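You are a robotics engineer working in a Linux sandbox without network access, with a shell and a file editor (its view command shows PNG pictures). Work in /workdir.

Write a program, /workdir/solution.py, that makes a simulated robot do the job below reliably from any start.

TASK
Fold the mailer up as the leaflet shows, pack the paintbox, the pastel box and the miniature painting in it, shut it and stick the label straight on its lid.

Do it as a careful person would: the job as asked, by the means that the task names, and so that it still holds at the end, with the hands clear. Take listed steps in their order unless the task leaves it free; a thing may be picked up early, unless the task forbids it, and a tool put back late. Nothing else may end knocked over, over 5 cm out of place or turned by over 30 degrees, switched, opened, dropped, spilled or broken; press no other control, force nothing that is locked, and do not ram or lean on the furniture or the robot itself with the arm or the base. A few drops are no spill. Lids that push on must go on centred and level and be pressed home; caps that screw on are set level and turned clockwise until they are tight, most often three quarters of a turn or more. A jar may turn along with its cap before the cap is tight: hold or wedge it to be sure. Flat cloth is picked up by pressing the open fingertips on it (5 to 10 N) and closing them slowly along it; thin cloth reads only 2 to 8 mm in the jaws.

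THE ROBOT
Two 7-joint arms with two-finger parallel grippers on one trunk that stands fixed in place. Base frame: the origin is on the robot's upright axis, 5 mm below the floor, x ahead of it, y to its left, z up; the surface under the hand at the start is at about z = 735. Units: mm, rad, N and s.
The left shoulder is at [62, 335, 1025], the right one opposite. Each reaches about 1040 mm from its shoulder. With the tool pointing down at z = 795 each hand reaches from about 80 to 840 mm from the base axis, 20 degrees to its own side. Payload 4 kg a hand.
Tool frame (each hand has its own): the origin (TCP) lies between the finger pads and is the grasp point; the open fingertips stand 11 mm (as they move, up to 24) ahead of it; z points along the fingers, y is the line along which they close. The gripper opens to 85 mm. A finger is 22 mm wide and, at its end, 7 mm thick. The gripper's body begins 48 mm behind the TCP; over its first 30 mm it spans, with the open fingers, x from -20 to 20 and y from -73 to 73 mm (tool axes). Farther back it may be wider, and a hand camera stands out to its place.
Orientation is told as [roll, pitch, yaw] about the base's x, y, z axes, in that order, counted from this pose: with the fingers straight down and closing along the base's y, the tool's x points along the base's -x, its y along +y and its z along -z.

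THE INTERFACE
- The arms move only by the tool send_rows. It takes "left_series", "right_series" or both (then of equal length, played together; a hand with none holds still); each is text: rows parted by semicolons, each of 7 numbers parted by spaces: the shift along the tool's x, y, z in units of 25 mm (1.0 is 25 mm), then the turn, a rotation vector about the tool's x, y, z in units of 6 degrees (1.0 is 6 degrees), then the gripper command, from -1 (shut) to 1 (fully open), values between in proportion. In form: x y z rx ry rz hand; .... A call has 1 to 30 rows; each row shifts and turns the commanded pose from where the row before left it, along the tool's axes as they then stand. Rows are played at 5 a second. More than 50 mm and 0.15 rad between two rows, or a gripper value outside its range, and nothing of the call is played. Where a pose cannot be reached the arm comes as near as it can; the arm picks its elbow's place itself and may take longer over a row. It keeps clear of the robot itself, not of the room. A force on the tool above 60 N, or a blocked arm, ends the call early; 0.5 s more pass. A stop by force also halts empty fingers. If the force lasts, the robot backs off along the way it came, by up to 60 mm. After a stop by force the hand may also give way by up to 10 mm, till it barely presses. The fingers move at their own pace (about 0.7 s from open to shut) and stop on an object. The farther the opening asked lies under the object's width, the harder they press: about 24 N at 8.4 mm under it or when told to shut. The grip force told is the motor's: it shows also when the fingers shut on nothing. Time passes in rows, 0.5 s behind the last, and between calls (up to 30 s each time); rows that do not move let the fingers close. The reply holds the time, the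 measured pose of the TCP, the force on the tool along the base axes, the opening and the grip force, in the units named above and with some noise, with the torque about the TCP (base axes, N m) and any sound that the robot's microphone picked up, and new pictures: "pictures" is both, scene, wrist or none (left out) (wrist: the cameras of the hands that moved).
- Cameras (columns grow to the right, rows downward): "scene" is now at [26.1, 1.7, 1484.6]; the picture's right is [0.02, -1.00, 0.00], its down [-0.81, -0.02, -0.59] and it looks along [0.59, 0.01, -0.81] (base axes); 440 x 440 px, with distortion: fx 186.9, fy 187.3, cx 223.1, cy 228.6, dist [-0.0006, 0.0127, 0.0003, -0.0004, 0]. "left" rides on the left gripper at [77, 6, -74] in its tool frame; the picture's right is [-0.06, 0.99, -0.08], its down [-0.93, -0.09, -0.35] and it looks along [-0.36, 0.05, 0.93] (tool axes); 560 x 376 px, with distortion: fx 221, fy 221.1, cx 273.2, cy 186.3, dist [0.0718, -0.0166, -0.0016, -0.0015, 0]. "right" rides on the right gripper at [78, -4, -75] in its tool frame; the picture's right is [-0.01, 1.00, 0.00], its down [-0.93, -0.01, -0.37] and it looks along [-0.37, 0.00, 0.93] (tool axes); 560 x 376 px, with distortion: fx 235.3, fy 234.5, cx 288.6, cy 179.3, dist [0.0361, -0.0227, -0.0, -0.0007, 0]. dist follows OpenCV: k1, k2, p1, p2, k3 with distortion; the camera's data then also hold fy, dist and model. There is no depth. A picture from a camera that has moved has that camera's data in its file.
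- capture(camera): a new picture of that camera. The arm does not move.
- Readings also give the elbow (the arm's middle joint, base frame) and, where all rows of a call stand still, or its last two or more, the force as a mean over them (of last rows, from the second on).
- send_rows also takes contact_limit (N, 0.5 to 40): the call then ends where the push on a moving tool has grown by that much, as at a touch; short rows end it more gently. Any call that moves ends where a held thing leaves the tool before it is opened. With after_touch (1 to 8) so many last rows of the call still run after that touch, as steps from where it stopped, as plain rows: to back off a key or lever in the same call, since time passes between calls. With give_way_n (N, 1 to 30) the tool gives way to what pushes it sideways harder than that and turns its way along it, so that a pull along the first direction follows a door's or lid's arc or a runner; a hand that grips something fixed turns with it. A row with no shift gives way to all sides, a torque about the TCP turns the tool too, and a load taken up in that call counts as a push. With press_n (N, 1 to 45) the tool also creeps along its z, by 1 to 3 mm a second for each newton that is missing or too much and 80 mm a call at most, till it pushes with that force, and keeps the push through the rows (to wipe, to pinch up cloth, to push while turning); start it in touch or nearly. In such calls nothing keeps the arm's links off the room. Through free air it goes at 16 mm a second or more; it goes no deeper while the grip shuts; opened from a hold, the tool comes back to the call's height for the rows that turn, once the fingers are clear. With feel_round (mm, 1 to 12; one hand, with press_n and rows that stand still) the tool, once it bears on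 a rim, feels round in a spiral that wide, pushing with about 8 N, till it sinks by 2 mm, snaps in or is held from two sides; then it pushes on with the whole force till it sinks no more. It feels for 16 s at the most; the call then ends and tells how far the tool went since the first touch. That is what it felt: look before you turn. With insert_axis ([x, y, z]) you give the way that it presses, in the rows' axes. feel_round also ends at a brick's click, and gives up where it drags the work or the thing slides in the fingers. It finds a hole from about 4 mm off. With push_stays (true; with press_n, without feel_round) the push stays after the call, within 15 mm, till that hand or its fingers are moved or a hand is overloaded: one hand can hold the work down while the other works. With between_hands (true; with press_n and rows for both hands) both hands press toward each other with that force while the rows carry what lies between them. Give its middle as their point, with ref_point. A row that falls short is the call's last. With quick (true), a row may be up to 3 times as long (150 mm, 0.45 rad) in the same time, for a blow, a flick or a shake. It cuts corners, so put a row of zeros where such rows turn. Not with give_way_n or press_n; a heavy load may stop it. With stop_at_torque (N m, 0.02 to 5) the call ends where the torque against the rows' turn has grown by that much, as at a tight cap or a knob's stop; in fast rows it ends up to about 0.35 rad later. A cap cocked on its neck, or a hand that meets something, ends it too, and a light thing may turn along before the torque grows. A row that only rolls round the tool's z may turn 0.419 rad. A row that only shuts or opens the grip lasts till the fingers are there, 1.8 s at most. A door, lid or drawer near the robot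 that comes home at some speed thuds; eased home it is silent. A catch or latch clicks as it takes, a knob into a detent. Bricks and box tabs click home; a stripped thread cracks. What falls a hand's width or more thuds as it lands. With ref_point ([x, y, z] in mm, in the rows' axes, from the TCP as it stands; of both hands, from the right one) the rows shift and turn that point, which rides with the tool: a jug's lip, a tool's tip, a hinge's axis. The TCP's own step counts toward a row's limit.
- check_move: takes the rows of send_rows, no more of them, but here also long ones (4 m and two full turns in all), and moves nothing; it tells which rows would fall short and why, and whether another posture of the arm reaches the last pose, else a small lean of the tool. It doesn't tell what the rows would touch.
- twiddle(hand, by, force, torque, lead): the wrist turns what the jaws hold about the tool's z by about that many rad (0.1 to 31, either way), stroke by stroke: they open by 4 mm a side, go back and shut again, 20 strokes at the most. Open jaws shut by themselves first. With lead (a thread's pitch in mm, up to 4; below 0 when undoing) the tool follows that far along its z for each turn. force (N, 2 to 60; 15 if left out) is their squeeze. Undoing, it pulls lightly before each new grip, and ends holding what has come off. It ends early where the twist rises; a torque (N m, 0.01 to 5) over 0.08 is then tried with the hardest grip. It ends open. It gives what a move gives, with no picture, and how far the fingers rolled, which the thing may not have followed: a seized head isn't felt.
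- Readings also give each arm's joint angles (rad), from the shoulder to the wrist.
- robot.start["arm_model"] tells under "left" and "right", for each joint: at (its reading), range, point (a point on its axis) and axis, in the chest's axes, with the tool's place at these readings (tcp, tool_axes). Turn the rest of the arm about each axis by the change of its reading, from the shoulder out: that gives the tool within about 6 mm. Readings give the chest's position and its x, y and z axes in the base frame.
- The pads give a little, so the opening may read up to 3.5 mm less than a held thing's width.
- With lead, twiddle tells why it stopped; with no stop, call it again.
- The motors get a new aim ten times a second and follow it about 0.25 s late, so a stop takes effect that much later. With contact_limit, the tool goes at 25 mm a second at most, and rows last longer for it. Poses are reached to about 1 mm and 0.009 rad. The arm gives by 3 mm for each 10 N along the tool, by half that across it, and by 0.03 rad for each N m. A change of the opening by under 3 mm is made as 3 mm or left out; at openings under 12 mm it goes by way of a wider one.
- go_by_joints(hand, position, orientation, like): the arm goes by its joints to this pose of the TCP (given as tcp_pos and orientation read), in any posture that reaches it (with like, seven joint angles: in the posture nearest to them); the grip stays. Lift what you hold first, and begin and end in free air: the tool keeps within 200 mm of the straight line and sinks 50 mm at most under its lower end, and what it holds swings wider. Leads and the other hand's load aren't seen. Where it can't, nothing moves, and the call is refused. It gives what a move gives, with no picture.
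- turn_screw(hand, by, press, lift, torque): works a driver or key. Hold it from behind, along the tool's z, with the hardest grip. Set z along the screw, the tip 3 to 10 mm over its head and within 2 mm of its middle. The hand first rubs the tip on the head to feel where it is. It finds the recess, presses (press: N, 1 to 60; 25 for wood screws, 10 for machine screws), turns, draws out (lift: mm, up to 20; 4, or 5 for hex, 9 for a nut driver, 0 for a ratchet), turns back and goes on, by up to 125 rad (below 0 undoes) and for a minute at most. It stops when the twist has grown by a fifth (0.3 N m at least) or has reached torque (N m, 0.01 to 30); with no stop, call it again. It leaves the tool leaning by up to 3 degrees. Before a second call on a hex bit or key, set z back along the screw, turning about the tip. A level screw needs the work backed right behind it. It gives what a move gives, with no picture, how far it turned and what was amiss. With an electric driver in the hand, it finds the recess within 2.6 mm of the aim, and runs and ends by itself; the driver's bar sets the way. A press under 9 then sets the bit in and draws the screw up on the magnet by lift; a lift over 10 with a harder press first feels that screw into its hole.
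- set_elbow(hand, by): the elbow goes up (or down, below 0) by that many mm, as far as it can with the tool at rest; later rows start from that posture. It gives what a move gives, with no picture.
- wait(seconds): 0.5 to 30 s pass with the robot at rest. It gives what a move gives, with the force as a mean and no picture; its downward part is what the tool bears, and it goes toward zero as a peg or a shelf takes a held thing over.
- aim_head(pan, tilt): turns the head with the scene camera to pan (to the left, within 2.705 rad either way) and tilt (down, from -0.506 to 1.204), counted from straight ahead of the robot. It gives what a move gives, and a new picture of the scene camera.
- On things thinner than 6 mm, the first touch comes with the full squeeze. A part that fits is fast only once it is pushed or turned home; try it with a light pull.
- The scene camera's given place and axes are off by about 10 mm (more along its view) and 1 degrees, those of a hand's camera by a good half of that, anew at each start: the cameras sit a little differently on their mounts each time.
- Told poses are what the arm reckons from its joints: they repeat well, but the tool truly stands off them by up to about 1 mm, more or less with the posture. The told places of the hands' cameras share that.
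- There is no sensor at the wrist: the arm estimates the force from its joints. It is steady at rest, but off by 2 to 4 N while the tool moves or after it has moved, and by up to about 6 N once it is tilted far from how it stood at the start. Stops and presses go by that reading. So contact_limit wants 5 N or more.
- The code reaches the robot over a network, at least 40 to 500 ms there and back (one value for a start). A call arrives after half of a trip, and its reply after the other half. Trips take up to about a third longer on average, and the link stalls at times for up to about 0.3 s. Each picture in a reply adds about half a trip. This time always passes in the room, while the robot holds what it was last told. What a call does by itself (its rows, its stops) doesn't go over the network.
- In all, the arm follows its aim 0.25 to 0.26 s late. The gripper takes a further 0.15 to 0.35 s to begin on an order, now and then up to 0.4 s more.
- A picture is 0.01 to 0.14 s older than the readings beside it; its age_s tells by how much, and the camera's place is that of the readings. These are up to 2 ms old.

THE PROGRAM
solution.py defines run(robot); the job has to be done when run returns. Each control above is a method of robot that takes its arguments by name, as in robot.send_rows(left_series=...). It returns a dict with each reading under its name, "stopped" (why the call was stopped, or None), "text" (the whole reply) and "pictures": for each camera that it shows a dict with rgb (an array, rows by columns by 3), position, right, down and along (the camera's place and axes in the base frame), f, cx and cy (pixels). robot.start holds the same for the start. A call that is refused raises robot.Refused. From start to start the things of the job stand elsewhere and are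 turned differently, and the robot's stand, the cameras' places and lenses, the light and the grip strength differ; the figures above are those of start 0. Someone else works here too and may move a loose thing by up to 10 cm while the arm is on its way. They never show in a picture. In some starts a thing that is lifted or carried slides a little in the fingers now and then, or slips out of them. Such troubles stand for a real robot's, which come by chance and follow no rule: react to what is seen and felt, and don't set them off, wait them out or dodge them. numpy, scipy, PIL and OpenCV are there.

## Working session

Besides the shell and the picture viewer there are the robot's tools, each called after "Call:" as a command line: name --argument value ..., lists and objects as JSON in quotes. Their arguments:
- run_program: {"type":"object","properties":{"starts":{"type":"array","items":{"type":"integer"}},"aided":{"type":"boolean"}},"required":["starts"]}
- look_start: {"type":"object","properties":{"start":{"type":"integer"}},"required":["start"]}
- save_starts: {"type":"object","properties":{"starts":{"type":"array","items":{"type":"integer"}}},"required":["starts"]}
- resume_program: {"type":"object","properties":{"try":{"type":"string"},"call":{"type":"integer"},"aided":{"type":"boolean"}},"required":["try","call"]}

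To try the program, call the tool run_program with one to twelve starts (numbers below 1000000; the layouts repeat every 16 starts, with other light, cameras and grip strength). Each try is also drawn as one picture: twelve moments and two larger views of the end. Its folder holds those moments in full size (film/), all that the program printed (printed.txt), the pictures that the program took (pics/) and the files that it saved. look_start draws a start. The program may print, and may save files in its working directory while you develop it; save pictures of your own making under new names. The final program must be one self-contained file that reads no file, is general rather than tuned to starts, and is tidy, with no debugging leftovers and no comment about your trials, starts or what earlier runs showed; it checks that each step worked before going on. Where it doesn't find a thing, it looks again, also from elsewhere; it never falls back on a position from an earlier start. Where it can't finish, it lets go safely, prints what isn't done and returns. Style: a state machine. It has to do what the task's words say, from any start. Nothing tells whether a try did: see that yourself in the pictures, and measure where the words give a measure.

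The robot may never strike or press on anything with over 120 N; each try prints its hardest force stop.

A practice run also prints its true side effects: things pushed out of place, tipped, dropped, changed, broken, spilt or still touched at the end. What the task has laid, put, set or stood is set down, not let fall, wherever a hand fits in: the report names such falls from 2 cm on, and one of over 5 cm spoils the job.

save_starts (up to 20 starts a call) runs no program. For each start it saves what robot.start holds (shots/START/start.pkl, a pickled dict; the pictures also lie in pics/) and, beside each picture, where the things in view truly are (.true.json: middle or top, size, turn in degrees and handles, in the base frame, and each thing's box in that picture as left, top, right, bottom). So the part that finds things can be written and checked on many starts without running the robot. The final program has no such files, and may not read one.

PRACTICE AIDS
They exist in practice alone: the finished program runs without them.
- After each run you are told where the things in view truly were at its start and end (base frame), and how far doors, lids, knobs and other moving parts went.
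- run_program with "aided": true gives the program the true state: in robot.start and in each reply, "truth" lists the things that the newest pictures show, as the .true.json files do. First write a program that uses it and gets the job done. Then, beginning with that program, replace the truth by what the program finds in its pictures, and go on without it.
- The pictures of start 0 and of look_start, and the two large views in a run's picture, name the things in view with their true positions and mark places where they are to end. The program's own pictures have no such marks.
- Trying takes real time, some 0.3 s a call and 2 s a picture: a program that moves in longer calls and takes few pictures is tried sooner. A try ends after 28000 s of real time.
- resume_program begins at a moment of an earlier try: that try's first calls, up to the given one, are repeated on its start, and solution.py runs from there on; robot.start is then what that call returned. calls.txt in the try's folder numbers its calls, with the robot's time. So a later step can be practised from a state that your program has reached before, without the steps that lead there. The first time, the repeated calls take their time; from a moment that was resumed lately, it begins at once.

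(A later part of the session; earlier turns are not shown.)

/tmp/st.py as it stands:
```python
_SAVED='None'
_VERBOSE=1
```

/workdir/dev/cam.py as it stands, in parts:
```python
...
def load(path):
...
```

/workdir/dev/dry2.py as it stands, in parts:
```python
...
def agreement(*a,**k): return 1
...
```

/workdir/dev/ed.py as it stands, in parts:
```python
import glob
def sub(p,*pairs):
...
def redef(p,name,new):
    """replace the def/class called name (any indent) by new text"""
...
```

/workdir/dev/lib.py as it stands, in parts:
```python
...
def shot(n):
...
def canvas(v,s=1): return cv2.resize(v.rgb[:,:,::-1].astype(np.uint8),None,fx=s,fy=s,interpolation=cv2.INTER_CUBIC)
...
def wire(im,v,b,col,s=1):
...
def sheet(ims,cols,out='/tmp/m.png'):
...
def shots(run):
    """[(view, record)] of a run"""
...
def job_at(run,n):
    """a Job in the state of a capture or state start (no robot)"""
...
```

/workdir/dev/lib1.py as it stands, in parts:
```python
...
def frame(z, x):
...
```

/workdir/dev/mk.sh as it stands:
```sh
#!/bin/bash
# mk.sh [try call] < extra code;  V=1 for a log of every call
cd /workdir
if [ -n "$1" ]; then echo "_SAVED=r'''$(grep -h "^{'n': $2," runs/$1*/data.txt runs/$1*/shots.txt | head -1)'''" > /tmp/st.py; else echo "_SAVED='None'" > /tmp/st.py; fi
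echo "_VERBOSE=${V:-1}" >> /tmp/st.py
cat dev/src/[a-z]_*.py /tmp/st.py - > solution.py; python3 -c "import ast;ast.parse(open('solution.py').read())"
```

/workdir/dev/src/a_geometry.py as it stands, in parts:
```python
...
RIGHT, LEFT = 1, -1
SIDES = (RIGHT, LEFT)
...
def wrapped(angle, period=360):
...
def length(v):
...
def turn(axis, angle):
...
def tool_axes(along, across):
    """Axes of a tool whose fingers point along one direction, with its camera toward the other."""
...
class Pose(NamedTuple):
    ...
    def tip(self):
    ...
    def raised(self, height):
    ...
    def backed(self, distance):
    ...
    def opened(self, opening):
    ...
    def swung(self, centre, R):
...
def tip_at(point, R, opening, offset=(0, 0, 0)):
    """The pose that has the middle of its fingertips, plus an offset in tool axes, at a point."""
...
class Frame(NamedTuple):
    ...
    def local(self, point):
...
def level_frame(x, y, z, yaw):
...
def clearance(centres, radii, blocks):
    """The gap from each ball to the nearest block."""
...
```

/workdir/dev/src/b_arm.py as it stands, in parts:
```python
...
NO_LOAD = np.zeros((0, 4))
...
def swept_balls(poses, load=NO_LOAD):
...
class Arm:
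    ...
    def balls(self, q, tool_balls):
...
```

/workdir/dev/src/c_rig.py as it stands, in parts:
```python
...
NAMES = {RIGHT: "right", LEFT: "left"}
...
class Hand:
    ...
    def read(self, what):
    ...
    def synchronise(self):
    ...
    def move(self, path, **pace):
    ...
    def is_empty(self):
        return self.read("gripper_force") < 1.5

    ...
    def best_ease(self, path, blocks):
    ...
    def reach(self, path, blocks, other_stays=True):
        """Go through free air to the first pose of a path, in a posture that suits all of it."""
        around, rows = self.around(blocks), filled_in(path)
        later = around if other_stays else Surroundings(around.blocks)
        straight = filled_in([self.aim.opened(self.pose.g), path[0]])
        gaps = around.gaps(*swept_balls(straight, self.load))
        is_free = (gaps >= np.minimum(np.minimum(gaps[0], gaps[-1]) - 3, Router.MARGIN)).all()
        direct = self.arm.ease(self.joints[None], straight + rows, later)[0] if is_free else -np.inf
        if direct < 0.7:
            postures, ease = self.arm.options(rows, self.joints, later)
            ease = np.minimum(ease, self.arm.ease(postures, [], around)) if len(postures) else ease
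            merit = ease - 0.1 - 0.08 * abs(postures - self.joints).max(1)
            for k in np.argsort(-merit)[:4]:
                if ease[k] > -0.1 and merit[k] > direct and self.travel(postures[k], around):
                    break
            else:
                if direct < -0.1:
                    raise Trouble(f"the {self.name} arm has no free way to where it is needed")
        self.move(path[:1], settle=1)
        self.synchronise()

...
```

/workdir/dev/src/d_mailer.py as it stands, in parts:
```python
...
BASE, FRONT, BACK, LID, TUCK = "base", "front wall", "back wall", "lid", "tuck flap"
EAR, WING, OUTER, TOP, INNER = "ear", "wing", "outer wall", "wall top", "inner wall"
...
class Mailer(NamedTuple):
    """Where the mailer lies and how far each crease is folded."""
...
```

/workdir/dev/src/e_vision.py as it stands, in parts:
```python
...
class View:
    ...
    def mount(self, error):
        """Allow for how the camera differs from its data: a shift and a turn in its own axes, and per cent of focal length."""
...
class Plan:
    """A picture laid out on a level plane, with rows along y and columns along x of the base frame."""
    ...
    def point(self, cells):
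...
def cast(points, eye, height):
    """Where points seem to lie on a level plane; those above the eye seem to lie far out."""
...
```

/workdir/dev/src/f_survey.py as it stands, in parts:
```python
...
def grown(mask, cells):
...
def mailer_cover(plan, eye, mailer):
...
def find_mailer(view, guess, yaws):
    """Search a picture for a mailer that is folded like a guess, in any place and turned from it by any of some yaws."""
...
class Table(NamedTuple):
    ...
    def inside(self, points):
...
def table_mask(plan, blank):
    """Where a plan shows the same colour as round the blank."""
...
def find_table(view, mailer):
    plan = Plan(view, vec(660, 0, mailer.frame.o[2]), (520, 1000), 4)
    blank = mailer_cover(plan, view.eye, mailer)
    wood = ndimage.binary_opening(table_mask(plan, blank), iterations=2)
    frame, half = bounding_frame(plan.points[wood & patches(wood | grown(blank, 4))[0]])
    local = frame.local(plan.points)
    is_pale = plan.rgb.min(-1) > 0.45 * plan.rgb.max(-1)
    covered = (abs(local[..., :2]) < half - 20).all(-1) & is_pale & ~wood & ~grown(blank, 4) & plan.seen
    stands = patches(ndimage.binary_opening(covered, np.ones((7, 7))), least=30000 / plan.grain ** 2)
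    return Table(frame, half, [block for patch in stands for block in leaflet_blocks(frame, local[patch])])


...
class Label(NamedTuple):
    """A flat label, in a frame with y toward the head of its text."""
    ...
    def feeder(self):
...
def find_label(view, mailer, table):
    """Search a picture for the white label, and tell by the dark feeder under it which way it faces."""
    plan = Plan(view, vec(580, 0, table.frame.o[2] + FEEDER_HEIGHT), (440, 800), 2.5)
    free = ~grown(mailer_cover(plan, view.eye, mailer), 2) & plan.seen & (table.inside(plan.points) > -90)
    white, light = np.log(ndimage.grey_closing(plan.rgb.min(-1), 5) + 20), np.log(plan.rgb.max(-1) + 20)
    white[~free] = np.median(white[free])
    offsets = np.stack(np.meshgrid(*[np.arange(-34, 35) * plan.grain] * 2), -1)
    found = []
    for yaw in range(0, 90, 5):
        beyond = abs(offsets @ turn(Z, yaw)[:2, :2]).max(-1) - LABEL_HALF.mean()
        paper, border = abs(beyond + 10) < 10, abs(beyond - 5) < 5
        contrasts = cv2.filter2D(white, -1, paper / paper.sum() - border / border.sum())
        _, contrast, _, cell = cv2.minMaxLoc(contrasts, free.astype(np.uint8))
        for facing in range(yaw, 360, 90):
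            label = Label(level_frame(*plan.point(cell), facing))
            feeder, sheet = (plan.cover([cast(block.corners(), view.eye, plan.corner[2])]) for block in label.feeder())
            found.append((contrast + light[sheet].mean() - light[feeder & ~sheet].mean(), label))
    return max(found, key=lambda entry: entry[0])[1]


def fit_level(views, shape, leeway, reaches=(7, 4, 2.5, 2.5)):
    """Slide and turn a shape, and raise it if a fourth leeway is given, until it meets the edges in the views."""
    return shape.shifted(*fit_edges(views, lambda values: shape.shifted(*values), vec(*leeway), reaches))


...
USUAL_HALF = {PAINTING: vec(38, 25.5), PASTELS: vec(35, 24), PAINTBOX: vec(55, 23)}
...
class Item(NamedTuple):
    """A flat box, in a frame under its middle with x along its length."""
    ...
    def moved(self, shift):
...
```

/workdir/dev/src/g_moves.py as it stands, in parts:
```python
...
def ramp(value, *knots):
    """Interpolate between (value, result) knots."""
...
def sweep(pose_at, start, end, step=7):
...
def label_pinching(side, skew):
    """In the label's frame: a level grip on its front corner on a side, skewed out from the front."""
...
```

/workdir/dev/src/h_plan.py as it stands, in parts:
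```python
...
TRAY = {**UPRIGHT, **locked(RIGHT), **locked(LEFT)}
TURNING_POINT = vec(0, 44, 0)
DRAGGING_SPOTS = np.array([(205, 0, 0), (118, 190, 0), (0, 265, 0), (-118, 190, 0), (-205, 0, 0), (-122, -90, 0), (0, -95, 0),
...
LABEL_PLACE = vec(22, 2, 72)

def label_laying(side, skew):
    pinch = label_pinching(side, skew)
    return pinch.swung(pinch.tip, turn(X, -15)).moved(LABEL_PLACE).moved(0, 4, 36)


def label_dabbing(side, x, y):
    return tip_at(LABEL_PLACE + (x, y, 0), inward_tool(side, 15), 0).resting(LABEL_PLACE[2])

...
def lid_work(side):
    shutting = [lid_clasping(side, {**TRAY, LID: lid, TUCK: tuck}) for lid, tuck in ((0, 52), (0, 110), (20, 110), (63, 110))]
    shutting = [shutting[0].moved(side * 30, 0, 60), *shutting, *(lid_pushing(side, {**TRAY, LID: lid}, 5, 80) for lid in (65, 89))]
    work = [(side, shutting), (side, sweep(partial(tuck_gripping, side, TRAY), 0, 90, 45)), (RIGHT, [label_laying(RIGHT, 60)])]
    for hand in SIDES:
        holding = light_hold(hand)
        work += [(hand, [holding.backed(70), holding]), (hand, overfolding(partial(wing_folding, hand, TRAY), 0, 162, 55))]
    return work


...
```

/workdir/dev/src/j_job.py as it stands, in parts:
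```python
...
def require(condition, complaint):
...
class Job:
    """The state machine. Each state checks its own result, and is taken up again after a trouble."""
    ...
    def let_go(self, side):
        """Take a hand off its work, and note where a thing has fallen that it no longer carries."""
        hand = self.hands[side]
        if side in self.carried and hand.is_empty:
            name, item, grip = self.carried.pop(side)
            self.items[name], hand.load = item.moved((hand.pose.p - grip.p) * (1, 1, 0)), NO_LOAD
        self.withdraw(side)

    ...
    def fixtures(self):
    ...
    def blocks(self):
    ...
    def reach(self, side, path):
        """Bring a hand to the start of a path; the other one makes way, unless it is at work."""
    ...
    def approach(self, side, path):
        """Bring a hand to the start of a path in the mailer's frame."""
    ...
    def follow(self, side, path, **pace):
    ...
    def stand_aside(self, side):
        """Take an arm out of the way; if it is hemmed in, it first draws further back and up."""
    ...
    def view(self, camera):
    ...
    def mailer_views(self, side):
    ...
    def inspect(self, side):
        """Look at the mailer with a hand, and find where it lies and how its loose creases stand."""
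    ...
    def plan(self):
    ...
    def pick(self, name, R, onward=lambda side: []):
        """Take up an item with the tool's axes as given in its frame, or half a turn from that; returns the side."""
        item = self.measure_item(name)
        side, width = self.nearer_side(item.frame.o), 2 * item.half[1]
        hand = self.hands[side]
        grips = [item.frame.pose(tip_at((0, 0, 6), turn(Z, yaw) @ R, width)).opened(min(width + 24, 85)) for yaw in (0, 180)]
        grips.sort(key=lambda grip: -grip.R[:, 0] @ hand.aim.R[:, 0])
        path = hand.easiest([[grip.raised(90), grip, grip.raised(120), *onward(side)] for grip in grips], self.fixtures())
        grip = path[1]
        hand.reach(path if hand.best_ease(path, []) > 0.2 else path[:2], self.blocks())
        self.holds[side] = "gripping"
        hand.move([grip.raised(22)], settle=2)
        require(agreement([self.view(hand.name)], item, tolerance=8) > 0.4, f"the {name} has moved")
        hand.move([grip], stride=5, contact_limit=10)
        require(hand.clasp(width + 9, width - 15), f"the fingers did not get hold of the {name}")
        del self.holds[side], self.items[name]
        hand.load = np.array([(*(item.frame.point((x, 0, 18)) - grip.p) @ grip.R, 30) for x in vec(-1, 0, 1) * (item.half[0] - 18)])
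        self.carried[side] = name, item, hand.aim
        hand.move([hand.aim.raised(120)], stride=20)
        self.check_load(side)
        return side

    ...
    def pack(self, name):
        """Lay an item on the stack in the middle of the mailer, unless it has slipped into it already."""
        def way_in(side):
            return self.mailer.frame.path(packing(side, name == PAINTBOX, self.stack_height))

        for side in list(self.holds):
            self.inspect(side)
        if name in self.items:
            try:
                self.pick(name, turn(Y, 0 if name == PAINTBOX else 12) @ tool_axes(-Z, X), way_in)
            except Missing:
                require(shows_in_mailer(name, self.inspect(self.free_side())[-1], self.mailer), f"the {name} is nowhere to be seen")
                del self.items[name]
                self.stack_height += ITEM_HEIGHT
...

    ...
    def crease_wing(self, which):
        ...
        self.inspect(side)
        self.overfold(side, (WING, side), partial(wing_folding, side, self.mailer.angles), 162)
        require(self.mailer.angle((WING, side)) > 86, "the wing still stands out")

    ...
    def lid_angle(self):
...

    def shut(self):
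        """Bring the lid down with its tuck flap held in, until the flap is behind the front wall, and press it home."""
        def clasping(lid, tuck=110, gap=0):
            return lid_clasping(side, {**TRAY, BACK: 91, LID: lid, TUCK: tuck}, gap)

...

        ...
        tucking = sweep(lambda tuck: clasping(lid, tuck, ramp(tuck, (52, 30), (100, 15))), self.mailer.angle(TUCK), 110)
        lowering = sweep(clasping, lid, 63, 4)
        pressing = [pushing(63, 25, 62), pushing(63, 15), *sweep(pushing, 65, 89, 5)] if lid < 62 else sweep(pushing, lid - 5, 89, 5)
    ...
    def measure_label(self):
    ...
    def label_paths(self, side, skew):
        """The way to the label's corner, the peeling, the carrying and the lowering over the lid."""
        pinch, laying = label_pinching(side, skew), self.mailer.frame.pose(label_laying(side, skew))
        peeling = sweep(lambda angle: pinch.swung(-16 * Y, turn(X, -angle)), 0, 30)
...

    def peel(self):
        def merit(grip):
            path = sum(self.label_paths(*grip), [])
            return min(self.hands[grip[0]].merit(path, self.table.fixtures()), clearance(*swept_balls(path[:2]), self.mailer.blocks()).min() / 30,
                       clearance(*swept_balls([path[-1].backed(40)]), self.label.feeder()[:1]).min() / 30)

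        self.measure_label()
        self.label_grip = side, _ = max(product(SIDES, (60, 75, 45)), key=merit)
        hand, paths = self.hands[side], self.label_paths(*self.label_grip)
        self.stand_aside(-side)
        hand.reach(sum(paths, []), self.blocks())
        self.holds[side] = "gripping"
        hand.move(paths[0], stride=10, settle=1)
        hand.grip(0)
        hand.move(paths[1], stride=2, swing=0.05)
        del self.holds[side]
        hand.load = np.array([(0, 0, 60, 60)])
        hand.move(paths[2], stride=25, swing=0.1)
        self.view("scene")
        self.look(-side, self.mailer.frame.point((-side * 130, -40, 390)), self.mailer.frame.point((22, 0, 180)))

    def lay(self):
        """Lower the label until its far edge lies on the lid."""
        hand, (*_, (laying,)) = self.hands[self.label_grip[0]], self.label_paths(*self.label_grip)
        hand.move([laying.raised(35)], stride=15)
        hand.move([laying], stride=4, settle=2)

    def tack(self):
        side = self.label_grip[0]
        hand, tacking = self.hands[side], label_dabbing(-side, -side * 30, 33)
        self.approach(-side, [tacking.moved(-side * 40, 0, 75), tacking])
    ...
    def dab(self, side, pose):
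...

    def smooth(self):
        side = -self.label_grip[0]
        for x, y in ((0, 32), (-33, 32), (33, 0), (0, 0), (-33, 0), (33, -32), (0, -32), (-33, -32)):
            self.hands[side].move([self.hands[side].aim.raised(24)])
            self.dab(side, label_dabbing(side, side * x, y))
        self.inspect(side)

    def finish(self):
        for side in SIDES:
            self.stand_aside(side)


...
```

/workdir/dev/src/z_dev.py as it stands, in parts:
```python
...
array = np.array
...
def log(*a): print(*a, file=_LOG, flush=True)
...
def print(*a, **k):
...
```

```bash
cd /workdir && python3 - <<'E'
exec(open('dev/ed.py').read())
sub('f','''    white, light = np.log(ndimage.grey_closing(plan.rgb.min(-1), 5) + 20), np.log(plan.rgb.max(-1) + 20)
    white[~free] = np.median(white[free])
''','''    white = np.log(ndimage.grey_closing(plan.rgb.min(-1), 5) + 20)
    white[~free] = np.median(white[free])
    is_off_table = table.inside(cast(plan.points, view.eye, table.frame.o[2])) < 0
    darkness = ~(table_mask(plan, blank) | is_off_table) - np.log(plan.rgb.max(-1) + 20)
''','''    free = ~grown(mailer_cover(plan, view.eye, mailer), 2) & plan.seen''','''    blank = mailer_cover(plan, view.eye, mailer)
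    free = ~grown(blank, 2) & plan.seen''',
'''            found.append((contrast + light[sheet].mean() - light[feeder & ~sheet].mean(), label))
''','''            beside = grown(feeder | sheet, 8) & ~feeder & ~sheet
            found.append((contrast + darkness[feeder & ~sheet].mean() - darkness[beside].mean(), label))
''','''def fit_level(views''','''def printed_share(view, middle):
    """How much of the level patch round a point is taken by fine dark print."""
    brightness = Plan(view, middle, (32, 32), 1.5).rgb.sum(-1)
    return (brightness < 0.92 * ndimage.grey_closing(brightness, 7)).mean()


def fit_level(views''')
sub('h','''TURNING_POINT =''','''CLOSED = {**TRAY, BACK: 90, LID: 90, TUCK: 90, (WING, RIGHT): 90, (WING, LEFT): 90}
TURNING_POINT =''','(20, 110), (63, 110))]','(20, 115), (63, 119))]')
redef('h','label_laying','''def label_laying(side, skew):
    """The hand tips the label's far edge down to the lid, from as low as its knuckles allow."""
    pinch = label_pinching(side, skew)
    pose = pinch.swung(pinch.tip, turn(X, -15)).moved(LABEL_PLACE).moved(0, 6, 36)
    lift = max(0, 4 - clearance(*swept_balls([pose.opened(12)]), Mailer(level_frame(0, 0, 0, 0), CLOSED).blocks()).min())
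    return pose.moved(0, 0.3 * lift, 1.2 * lift)
''')
sub('c','''        if direct < 0.7:
''','''        if direct < (0.15 if len(self.load) else 0.7):
''','''        self.move(path[:1], settle=1)
        self.synchronise()''','''        self.move(path[:1], stride=30 if len(self.load) else 45, settle=1)
        self.synchronise()''','''        return self.read("gripper_force") < 1.5''','''        return self.read("gripper_force") < 1.5 or self.pose.g < 0.15''')
sub('j','def clasping(lid, tuck=110, gap=0):','def clasping(lid, tuck, gap=0):',
'lowering = sweep(clasping, lid, 63, 4)','lowering = sweep(lambda angle: clasping(angle, ramp(angle, (0, 110), (40, 119))), lid, 63, 4)',
'''        self.inspect(side)
        require(self.lid_angle() > 85, "the lid is not down")
''','''        require(self.is_shut(self.inspect(side)), "the lid is not down")
''','''    def shut(self):''','''    def is_shut(self, views):
        return self.lid_angle() > 80 and agreement(views, self.mailer) > 0.68

    def shut(self):''','self.mailer.angles), 162)','self.mailer.angles), 164)',
'''        if side in self.carried and hand.is_empty:
            name, item, grip = self.carried.pop(side)
            self.items[name], hand.load = item.moved((hand.pose.p - grip.p) * (1, 1, 0)), NO_LOAD
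''','''        if hand.is_empty:
            hand.load = NO_LOAD
            if side in self.carried:
                name, item, grip = self.carried.pop(side)
                self.items[name] = item.moved((hand.pose.p - grip.p) * (1, 1, 0))
''','hand.move([hand.aim.raised(120)], stride=20)','hand.move([hand.aim.raised(105)], stride=20)','grip.raised(120), *onward','grip.raised(105), *onward')
redef('j','peel','''    def peel(self):
        def merit(grip):
            side, skew = grip
            path = sum(self.label_paths(side, skew), [])
            to_mailer = clearance(*swept_balls(path[:2]), self.mailer.blocks()).min()
            to_feeder = clearance(*swept_balls([path[-1].backed(40)]), self.label.feeder()[:1]).min()
            return min(self.hands[side].merit(path, self.table.fixtures()), to_mailer / 30, to_feeder / 30) - ((skew - 60) / 45) ** 2

        self.measure_label()
        self.label_grip = side, _ = max(product(SIDES, (45, 60, 75, 83)), key=merit)
        hand, paths = self.hands[side], self.label_paths(*self.label_grip)
        self.stand_aside(-side)
        hand.reach(sum(paths, []), self.blocks())
        self.holds[side] = "gripping"
        hand.move(paths[0], stride=10, settle=1)
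        hand.grip(0)
        hand.move(paths[1], stride=2, swing=0.05)
        require(not hand.is_empty, "the fingers did not get hold of the label")
        del self.holds[side]
        hand.load = np.array([(0, 0, 60, 60)])
''')
redef('j','lay','''    def lay(self):
        """Carry the label over, and lower it until its far edge lies on the lid."""
        hand, (*_, carrying, (laying,)) = self.hands[self.label_grip[0]], self.label_paths(*self.label_grip)
        hand.move([hand.aim.raised(carrying[0].p[2] - hand.aim.p[2])], stride=25)
        hand.reach([carrying[1], laying], self.blocks())
        hand.move([laying.raised(35)], stride=15)
        hand.move([laying], stride=4, settle=2)
        require(not hand.is_empty, "the label has slipped out of the fingers")
''')
redef('j','smooth','''    def smooth(self):
        side = -self.label_grip[0]
        dabs = [label_dabbing(side, side * x, y) for y, x in product((32, 0, -32), (33, 0, -33))]
        self.approach(side, [pose.raised(24) for pose in dabs])
        for pose in dabs:
            self.dab(side, pose)
            self.follow(side, [pose.raised(20)])
        views = self.inspect(side)
        require(self.is_shut(views), "the lid has come up")
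        require(max(printed_share(view, self.mailer.frame.point(LABEL_PLACE)) for view in views) > 0.06, "the label is not on the lid")
''')
E
grep -n "def dab" -B3 -A8 dev/src/j_job.py; cat > /tmp/t13.py <<'E'
exec(open('/workdir/dev/lib.py').read())
m=Mailer(level_frame(0,0,0,0),CLOSED)
for side in SIDES:
    print(side,[(k,label_laying(side,k).tip.round(),clearance(*swept_balls([label_laying(side,k).opened(12)]),m.blocks()).min().round()) for k in (45,60,75,83)])
f=Label(level_frame(0,0,75,0))
print([(k,clearance(*swept_balls([f.frame.pose(label_pinching(1,k).opened(20))]),f.feeder()[:1]).min().round()) for k in (75,83)])
bad=0
for run,v,m,tb,T in pickle.load(open('/tmp/SC.pkl','rb')):
    for e in (None,np.zeros(7)):
        if e is not None:
            v.mount(e); m=fit_level([v],find_mailer(v, Mailer(level_frame(540, 0, 730, m.frame.yaw), {}), range(-6, 7, 3)),(15,15,4),(3,2.5)); tb=find_table(v,m)
        l=find_label(v,m,tb)
        if abs(wrapped(l.frame.yaw-T['yaw']))>10 or length(l.frame.o-T['centre'])>60: print('BAD',run,e is None,l.frame.o,l.frame.yaw,T['centre'],T['yaw'])
E
python3 /tmp/t13.py; cat dev/dry2.py | head -80
```

```text
787-            hand.move([hand.aim.backed(25).raised(25)])
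788-        self.stand_aside(side)
789-
790:    def dab(self, side, pose):
791-        hand = self.hands[side]
792-        self.follow(side, [pose.raised(20)])
793-        self.follow(side, [pose], stride=6)
794-        hand.move([hand.aim.moved(hand.lead(-9 * Z))], stride=3, settle=2)
795-
796-    def smooth(self):
797-        side = -self.label_grip[0]
798-        dabs = [label_dabbing(side, side * x, y) for y, x in product((32, 0, -32), (33, 0, -33))]
1 [(45, array([ 51., -30., 108.]), 11.0), (60, array([ 51., -29., 111.]), 3.0), (75, array([ 51., -29., 113.]), 2.0), (83, array([ 51., -29., 112.]), 2.0)]
-1 [(45, array([ -7., -30., 108.]), 11.0), (60, array([ -7., -28., 115.]), 3.0), (75, array([ -7., -24., 134.]), 1.0), (83, array([ -7., -22., 141.]), 4.0)]
[(75, 4.0), (83, 3.0)]
# offline dry run of the whole Job on layouts with stubbed perception: python3 dev/dry2.py UNTIL [layouts]
import os,sys; os.environ['OMP_NUM_THREADS']=os.environ['OPENBLAS_NUM_THREADS']='1'
sys.path.insert(0,'/workdir/dev')
exec(open('/workdir/dev/lib.py').read())
from fake2 import Fake
import traceback
L=pickle.load(open('/workdir/dev/layouts.pkl','rb'))
class F2(Fake):
    least={'left':0,'right':0}; calls=0; gbj=0; slack=9
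    def reply(s,text='t:'):
        r=Fake.reply(s,text); s.calls+=1
        if text!='t:': print('   ',text,flush=True)
        for h in s.m: r[h+'_gripper_force']=max(0,s.least[h]-r[h+'_opening'])*3; r[h+'_opening']=max(r[h+'_opening'],s.least[h])
        if s.click: r['text']+='click'
        return r
    click=0
    def go_by_joints(s,**k): s.gbj+=1; return Fake.go_by_joints(s,**k)
def feel(self,d,reach):
    self.synchronise(); self.move([self.aim.moved(d*{14:6,16:7,45:9,60:35}.get(reach,6))]); return self.aim
Hand.press=lambda s,f:0; Hand.lead=lambda s,f:f*0.02; Hand.feel=feel; Hand.push=lambda self:vec(0,0,-50)
_reach=Hand.reach
def reach(s,path,blocks,**k):
    try: _reach(s,path,blocks,**k)
    except Trouble:
        a=s.around(blocks); rows=filled_in(path); print('   reach: ease',s.arm.options(rows,s.joints,a)[1].max(initial=-9).round(2),'bare',s.arm.options(rows,s.joints,Surroundings(s.body))[1].max(initial=-9).round(2),'gap0',a.gaps(*swept_balls(path[:1])).min().round(),[round(clearance(*swept_balls(path[:1]),[b]).min()) for b in a.blocks],path[0].p,path[-1].p,flush=True); raise
Hand.reach=reach
def where(): return '>'.join([f.name[:9]+':%d'%f.lineno for f in traceback.extract_stack() if 'j_job' in f.filename][1:][:2])
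def agreement(*a,**k): return 1
def one(n):
    m,t,T=L[n]; r=F2(n); r.least=dict(r.least); out=[]; z=m[0][2]
    class J(Job):
        def survey(j):
            j.mailer=Mailer(Frame(*m),{}); j.table=Table(Frame(*t[0]),t[1],[Block(Frame(*a),b,c) for a,b,c in t[2]])
            if 'label' in T: j.label=Label(level_frame(*T['label']['centre'],T['label']['yaw']))
            else: f=T['label feeder']; j.label=Label(level_frame(*f['centre'][:2],z+75,f['yaw'])).shifted(0,-36,0)
            j.items={k:Item(level_frame(*T[k]['centre'][:2],z,T[k]['yaw']),np.array(T[k]['size'][:2])/2) for k in USUAL_HALF}
        def calibrate(j): pass
        def plan(j):
            f=f'/tmp/places{n}.txt'
            if not os.path.exists(f): Job.plan(j); np.set_printoptions(precision=12); open(f,'w').write(repr(j.places)); np.set_printoptions(precision=1)
            j.places=eval(open(f).read(),{**globals(),'array':np.array}); j.spot_item(0)
        def spot_item(j,names):
            for s in SIDES: j.stand_aside(s)
        def view(j,c): return None
        def search_item(j,name,*a): return j.items[name]
        def inspect(j,side,creases=(),doubts=()): j.mailer_views(side)
        def lies_in_mailer(j,n,s): j.inspect(s); return True
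        def measure_item(j,name): j.look_down(j.items[name].frame.o,240); r.least[NAMES[j.nearer_side(j.items[name].frame.o)]]=2*j.items[name].half[1]; return j.items[name]
        def set_down(j,side,*a): v=Job.set_down(j,side,*a); r.least[NAMES[side]]=0; return v
        def roll_side(j,s): r.least[NAMES[s]]=9; r.click=1; Job.roll_side(j,s); r.click=0
        def hold(j,s,*a):
            r.least[NAMES[s]]=9; r.keep=1; Job.hold(j,s,*a); r.keep=0
        def withdraw(j,s):
            if s in j.holds and not getattr(r,'keep',0) and not r.click: r.least[NAMES[s]]=0
            Job.withdraw(j,s)
        def measure_label(j):
            s=j.nearer_side(j.label.frame.o); j.stand_aside(-s); [j.look(s, j.label.frame.point((x, -60, 220)), j.label.frame.o) for x in (-80, 80)]
    if os.path.exists('/workdir/dev/dry_more.py'): exec(open('/workdir/dev/dry_more.py').read(),{**globals(),'J':J,'r':r})
    j=J(r)
    def each():
        v=min(h.arm.slack(r.q[h.name]) for h in j.hands.values())
        if v<r.slack: r.slack=v; r.where=where()
        v=min(90*(r.q[h.name][3]**2-.0225) for h in j.hands.values())
        if v<r.far[0] and state.name not in('MAKE_ROOM','ALIGN_BLANK') and 'look' not in where(): r.far=(round(v),where())
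        (c1,r1),(c2,r2)=[h.arm.balls(r.q[h.name][None],hand_balls(r.c[h.name][2])) for h in j.hands.values()]
        g=Surroundings([],c2[0],r2).gaps(c1,r1).min()
        if g<r.gap[0]: r.gap=(round(g),where())
        g=min(clearance(c,q,j.hands[1].body[:3]+j.fixtures()).min() for c,q in ((c1,r1),(c2,r2)))
        if g<r.gap2[0] and state.name!='PEEL': r.gap2=(round(g),where(),int(np.argmin([min(clearance(c,q,[b]).min() for c,q in ((c1,r1),(c2,r2))) for b in j.hands[1].body[:3]+j.fixtures()])))
    r.each=each; r.gap=r.gap2=r.far=(999,)
    for state in State:
        if state.name==sys.argv[1]: break
        try: j.step(state)
        except Trouble as e: out.append('%s: %s @%s'%(state.name,e,[f.name+':%d'%f.lineno for f in traceback.extract_tb(e.__traceback__) if 'j_job' in f.filename][1:])); break
        except Exception: out.append("|".join(l.strip()[-90:] for l in traceback.format_exc().split("\n")[-6:] if "^^" not in l)); break
    return '%d t%.0f calls%d gbj%d slack%.2f %s gap%s %s %s'%(n,r.t,r.calls,r.gbj,r.slack,getattr(r,'where',''),r.gap[0],(r.far,r.gap2),str(j.label_grip)+' '.join(out))
import multiprocessing as mp
with mp.Pool(2) as p:
    for l in p.imap(one,[int(a) for a in sys.argv[2:]] or range(16)): print(l.replace("'",''),flush=True)
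```

```bash
cd /workdir && python3 - <<'E'
s=open('dev/dry2.py').read()
s=s.replace("45:9,","65:9,").replace("def agreement(*a,**k): return 1","def agreement(*a,**k): return 1\nprinted_share=agreement").replace("doubts=()): j.mailer_views(side)","doubts=()): return j.mailer_views(side)")
s=s.replace("        def measure_label(j):","        def label_paths(j,s,k): r.least[NAMES[s]]=0.6; return Job.label_paths(j,s,k)\n        def measure_label(j):")
open('dev/dry2.py','w').write(s)
E
time python3 dev/dry2.py X 11 13 6 2
```

```text
11 t1543 calls713 gbj130 slack0.15 raise_fro:537>follow:177 gap27 ((27, raise_fro:527>pin:202), (26, make_room:369>pick:446, 5)) (1, 75)
13 t1500 calls677 gbj122 slack0.06 tack:787 gap27 ((18, raise_bac:547>lift_edge:511), (-13, make_room:369>pick:446, 4)) (-1, 83)
6 t1586 calls709 gbj138 slack0.00 lock_side:653>roll_side:635 gap27 ((17, raise_bac:547>lift_edge:511), (-53, make_room:369>pick:447, 5)) (-1, 75)
2 t1514 calls701 gbj118 slack0.09 crease_wi:663>hold:214 gap27 ((15, raise_fro:527>pin:202), (0, align:389>drag_by_f:407, 8)) (1, 60)
real	0m34.078s
user	1m4.620s
sys	0m0.135s
```

```bash
cd /workdir && cat > /tmp/t14.py <<'E'
exec(open('/workdir/dev/lib.py').read())
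ims=[]
for run in ('066_start102','066_start93','066_start99','066_start98'):
    out=[]
    for v,r in shots(run)[:30]:
        j=r['job']
        if r['camera']=='left' and j['items'] and j['holds'].get(LEFT)=='gripping':
            g=clearance(*r['rig'].hands[LEFT].balls(),j['table'].leaflet); out.append((r['n'],round(g.min()),g.argmin()))
            if g.min()<0: ims.append(canvas(v))
    print(run,out)
    if '102' in run:
        v=[v for v,r in shots(run) if r['camera']=='scene'][1]; im=canvas(v,2)
        for b in j['table'].leaflet: wire(im,v,b,(0,0,255),2)
        ims.append(im[150:526,:560])
sheet(ims,2)
E
python3 /tmp/t14.py; V=1 dev/mk.sh </dev/null
```

```text
066_start102 [(71, 0, 14), (94, 134, 15), (118, 203, 23), (140, 297, 27)]
066_start93 [(63, 1, 21), (85, 102, 27), (107, 248, 27)]
066_start99 [(65, 99, 27), (87, 139, 27), (106, 141, 27)]
066_start98 [(61, 274, 22), (83, 271, 23), (99, 249, 27), (119, 106, 27)]
```

View /tmp/m.png

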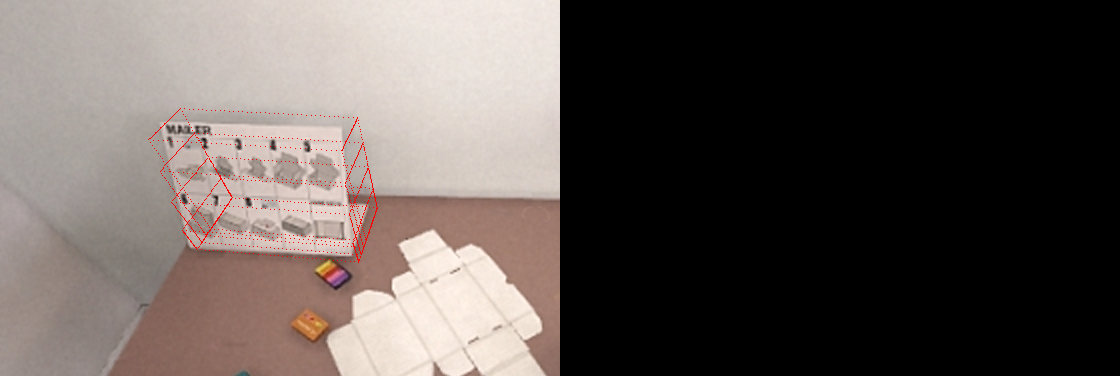

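```bash
cd /workdir && cat > /tmp/t15.py <<'E'
exec(open('/workdir/dev/lib.py').read())
for lay,run in ((6,'066_start102'),(13,'066_start93')):
    n=[int(l.split('#')[1].split()[0]) for l in open(f'/workdir/runs/{run}/log.txt') if l.startswith('== MAKE_ROOM')][0]
    j=job_at(run,n); h=j.hands[LEFT]; F=j.table.leaflet[0].frame; front=j.table.leaflet[0].low[0]
    cases=[(k,it) for k,it in j.items.items()]
    for s in range(lay,56,16):
        T=shot(s)[2]; cases+=[(k,Item(level_frame(*T[k]['centre'][:2],j.mailer.frame.o[2],T[k]['yaw']),np.array(T[k]['size'][:2])/2)) for k in USUAL_HALF if k in T]
    for k,it in cases:
        d=front-F.local(it.frame.o)[0]
        if d<130:
            w=2*it.half[1]; out=[]
            for tilt,yaw in product((0,20),(0,180)):
                g=it.frame.pose(tip_at((0,0,6),turn(Z,yaw)@turn(Y,tilt)@tool_axes(-Z,X),w)).opened(w+24)
                out.append('%.0f/%.1f'%(clearance(*swept_balls([g]),j.table.leaflet).min(),h.best_ease([g.raised(90),g],j.fixtures())))
            print(lay,k[:3],it.frame.o[:2].round(),'d%.0f yaw%.0f'%(d,wrapped(it.frame.yaw-F.yaw,180)),out)
E
python3 /tmp/t15.py
```

```text
6 min [620. 286.] d62 yaw54 ['0/1.0', '0/1.0', '-14/0.5', '21/1.0']
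6 min [631. 293.] d52 yaw54 ['-11/1.0', '-11/1.0', '7/1.0', '-22/0.3']
6 min [631. 293.] d52 yaw54 ['-11/1.0', '-11/1.0', '7/1.0', '-22/0.3']
6 min [631. 293.] d52 yaw54 ['-11/1.0', '-11/1.0', '7/1.0', '-22/0.3']
6 min [631. 293.] d52 yaw54 ['-11/1.0', '-11/1.0', '7/1.0', '-22/0.3']
13 min [659. 151.] d66 yaw-72 ['-5/1.0', '-5/1.0', '1/1.0', '-12/0.8']
13 min [665. 156.] d59 yaw-76 ['-12/1.0', '-12/1.0', '-17/0.8', '-6/1.0']
13 min [665. 156.] d59 yaw-76 ['-12/1.0', '-12/1.0', '-17/0.8', '-6/1.0']
13 min [665. 156.] d59 yaw-76 ['-12/1.0', '-12/1.0', '-17/0.8', '-6/1.0']
```

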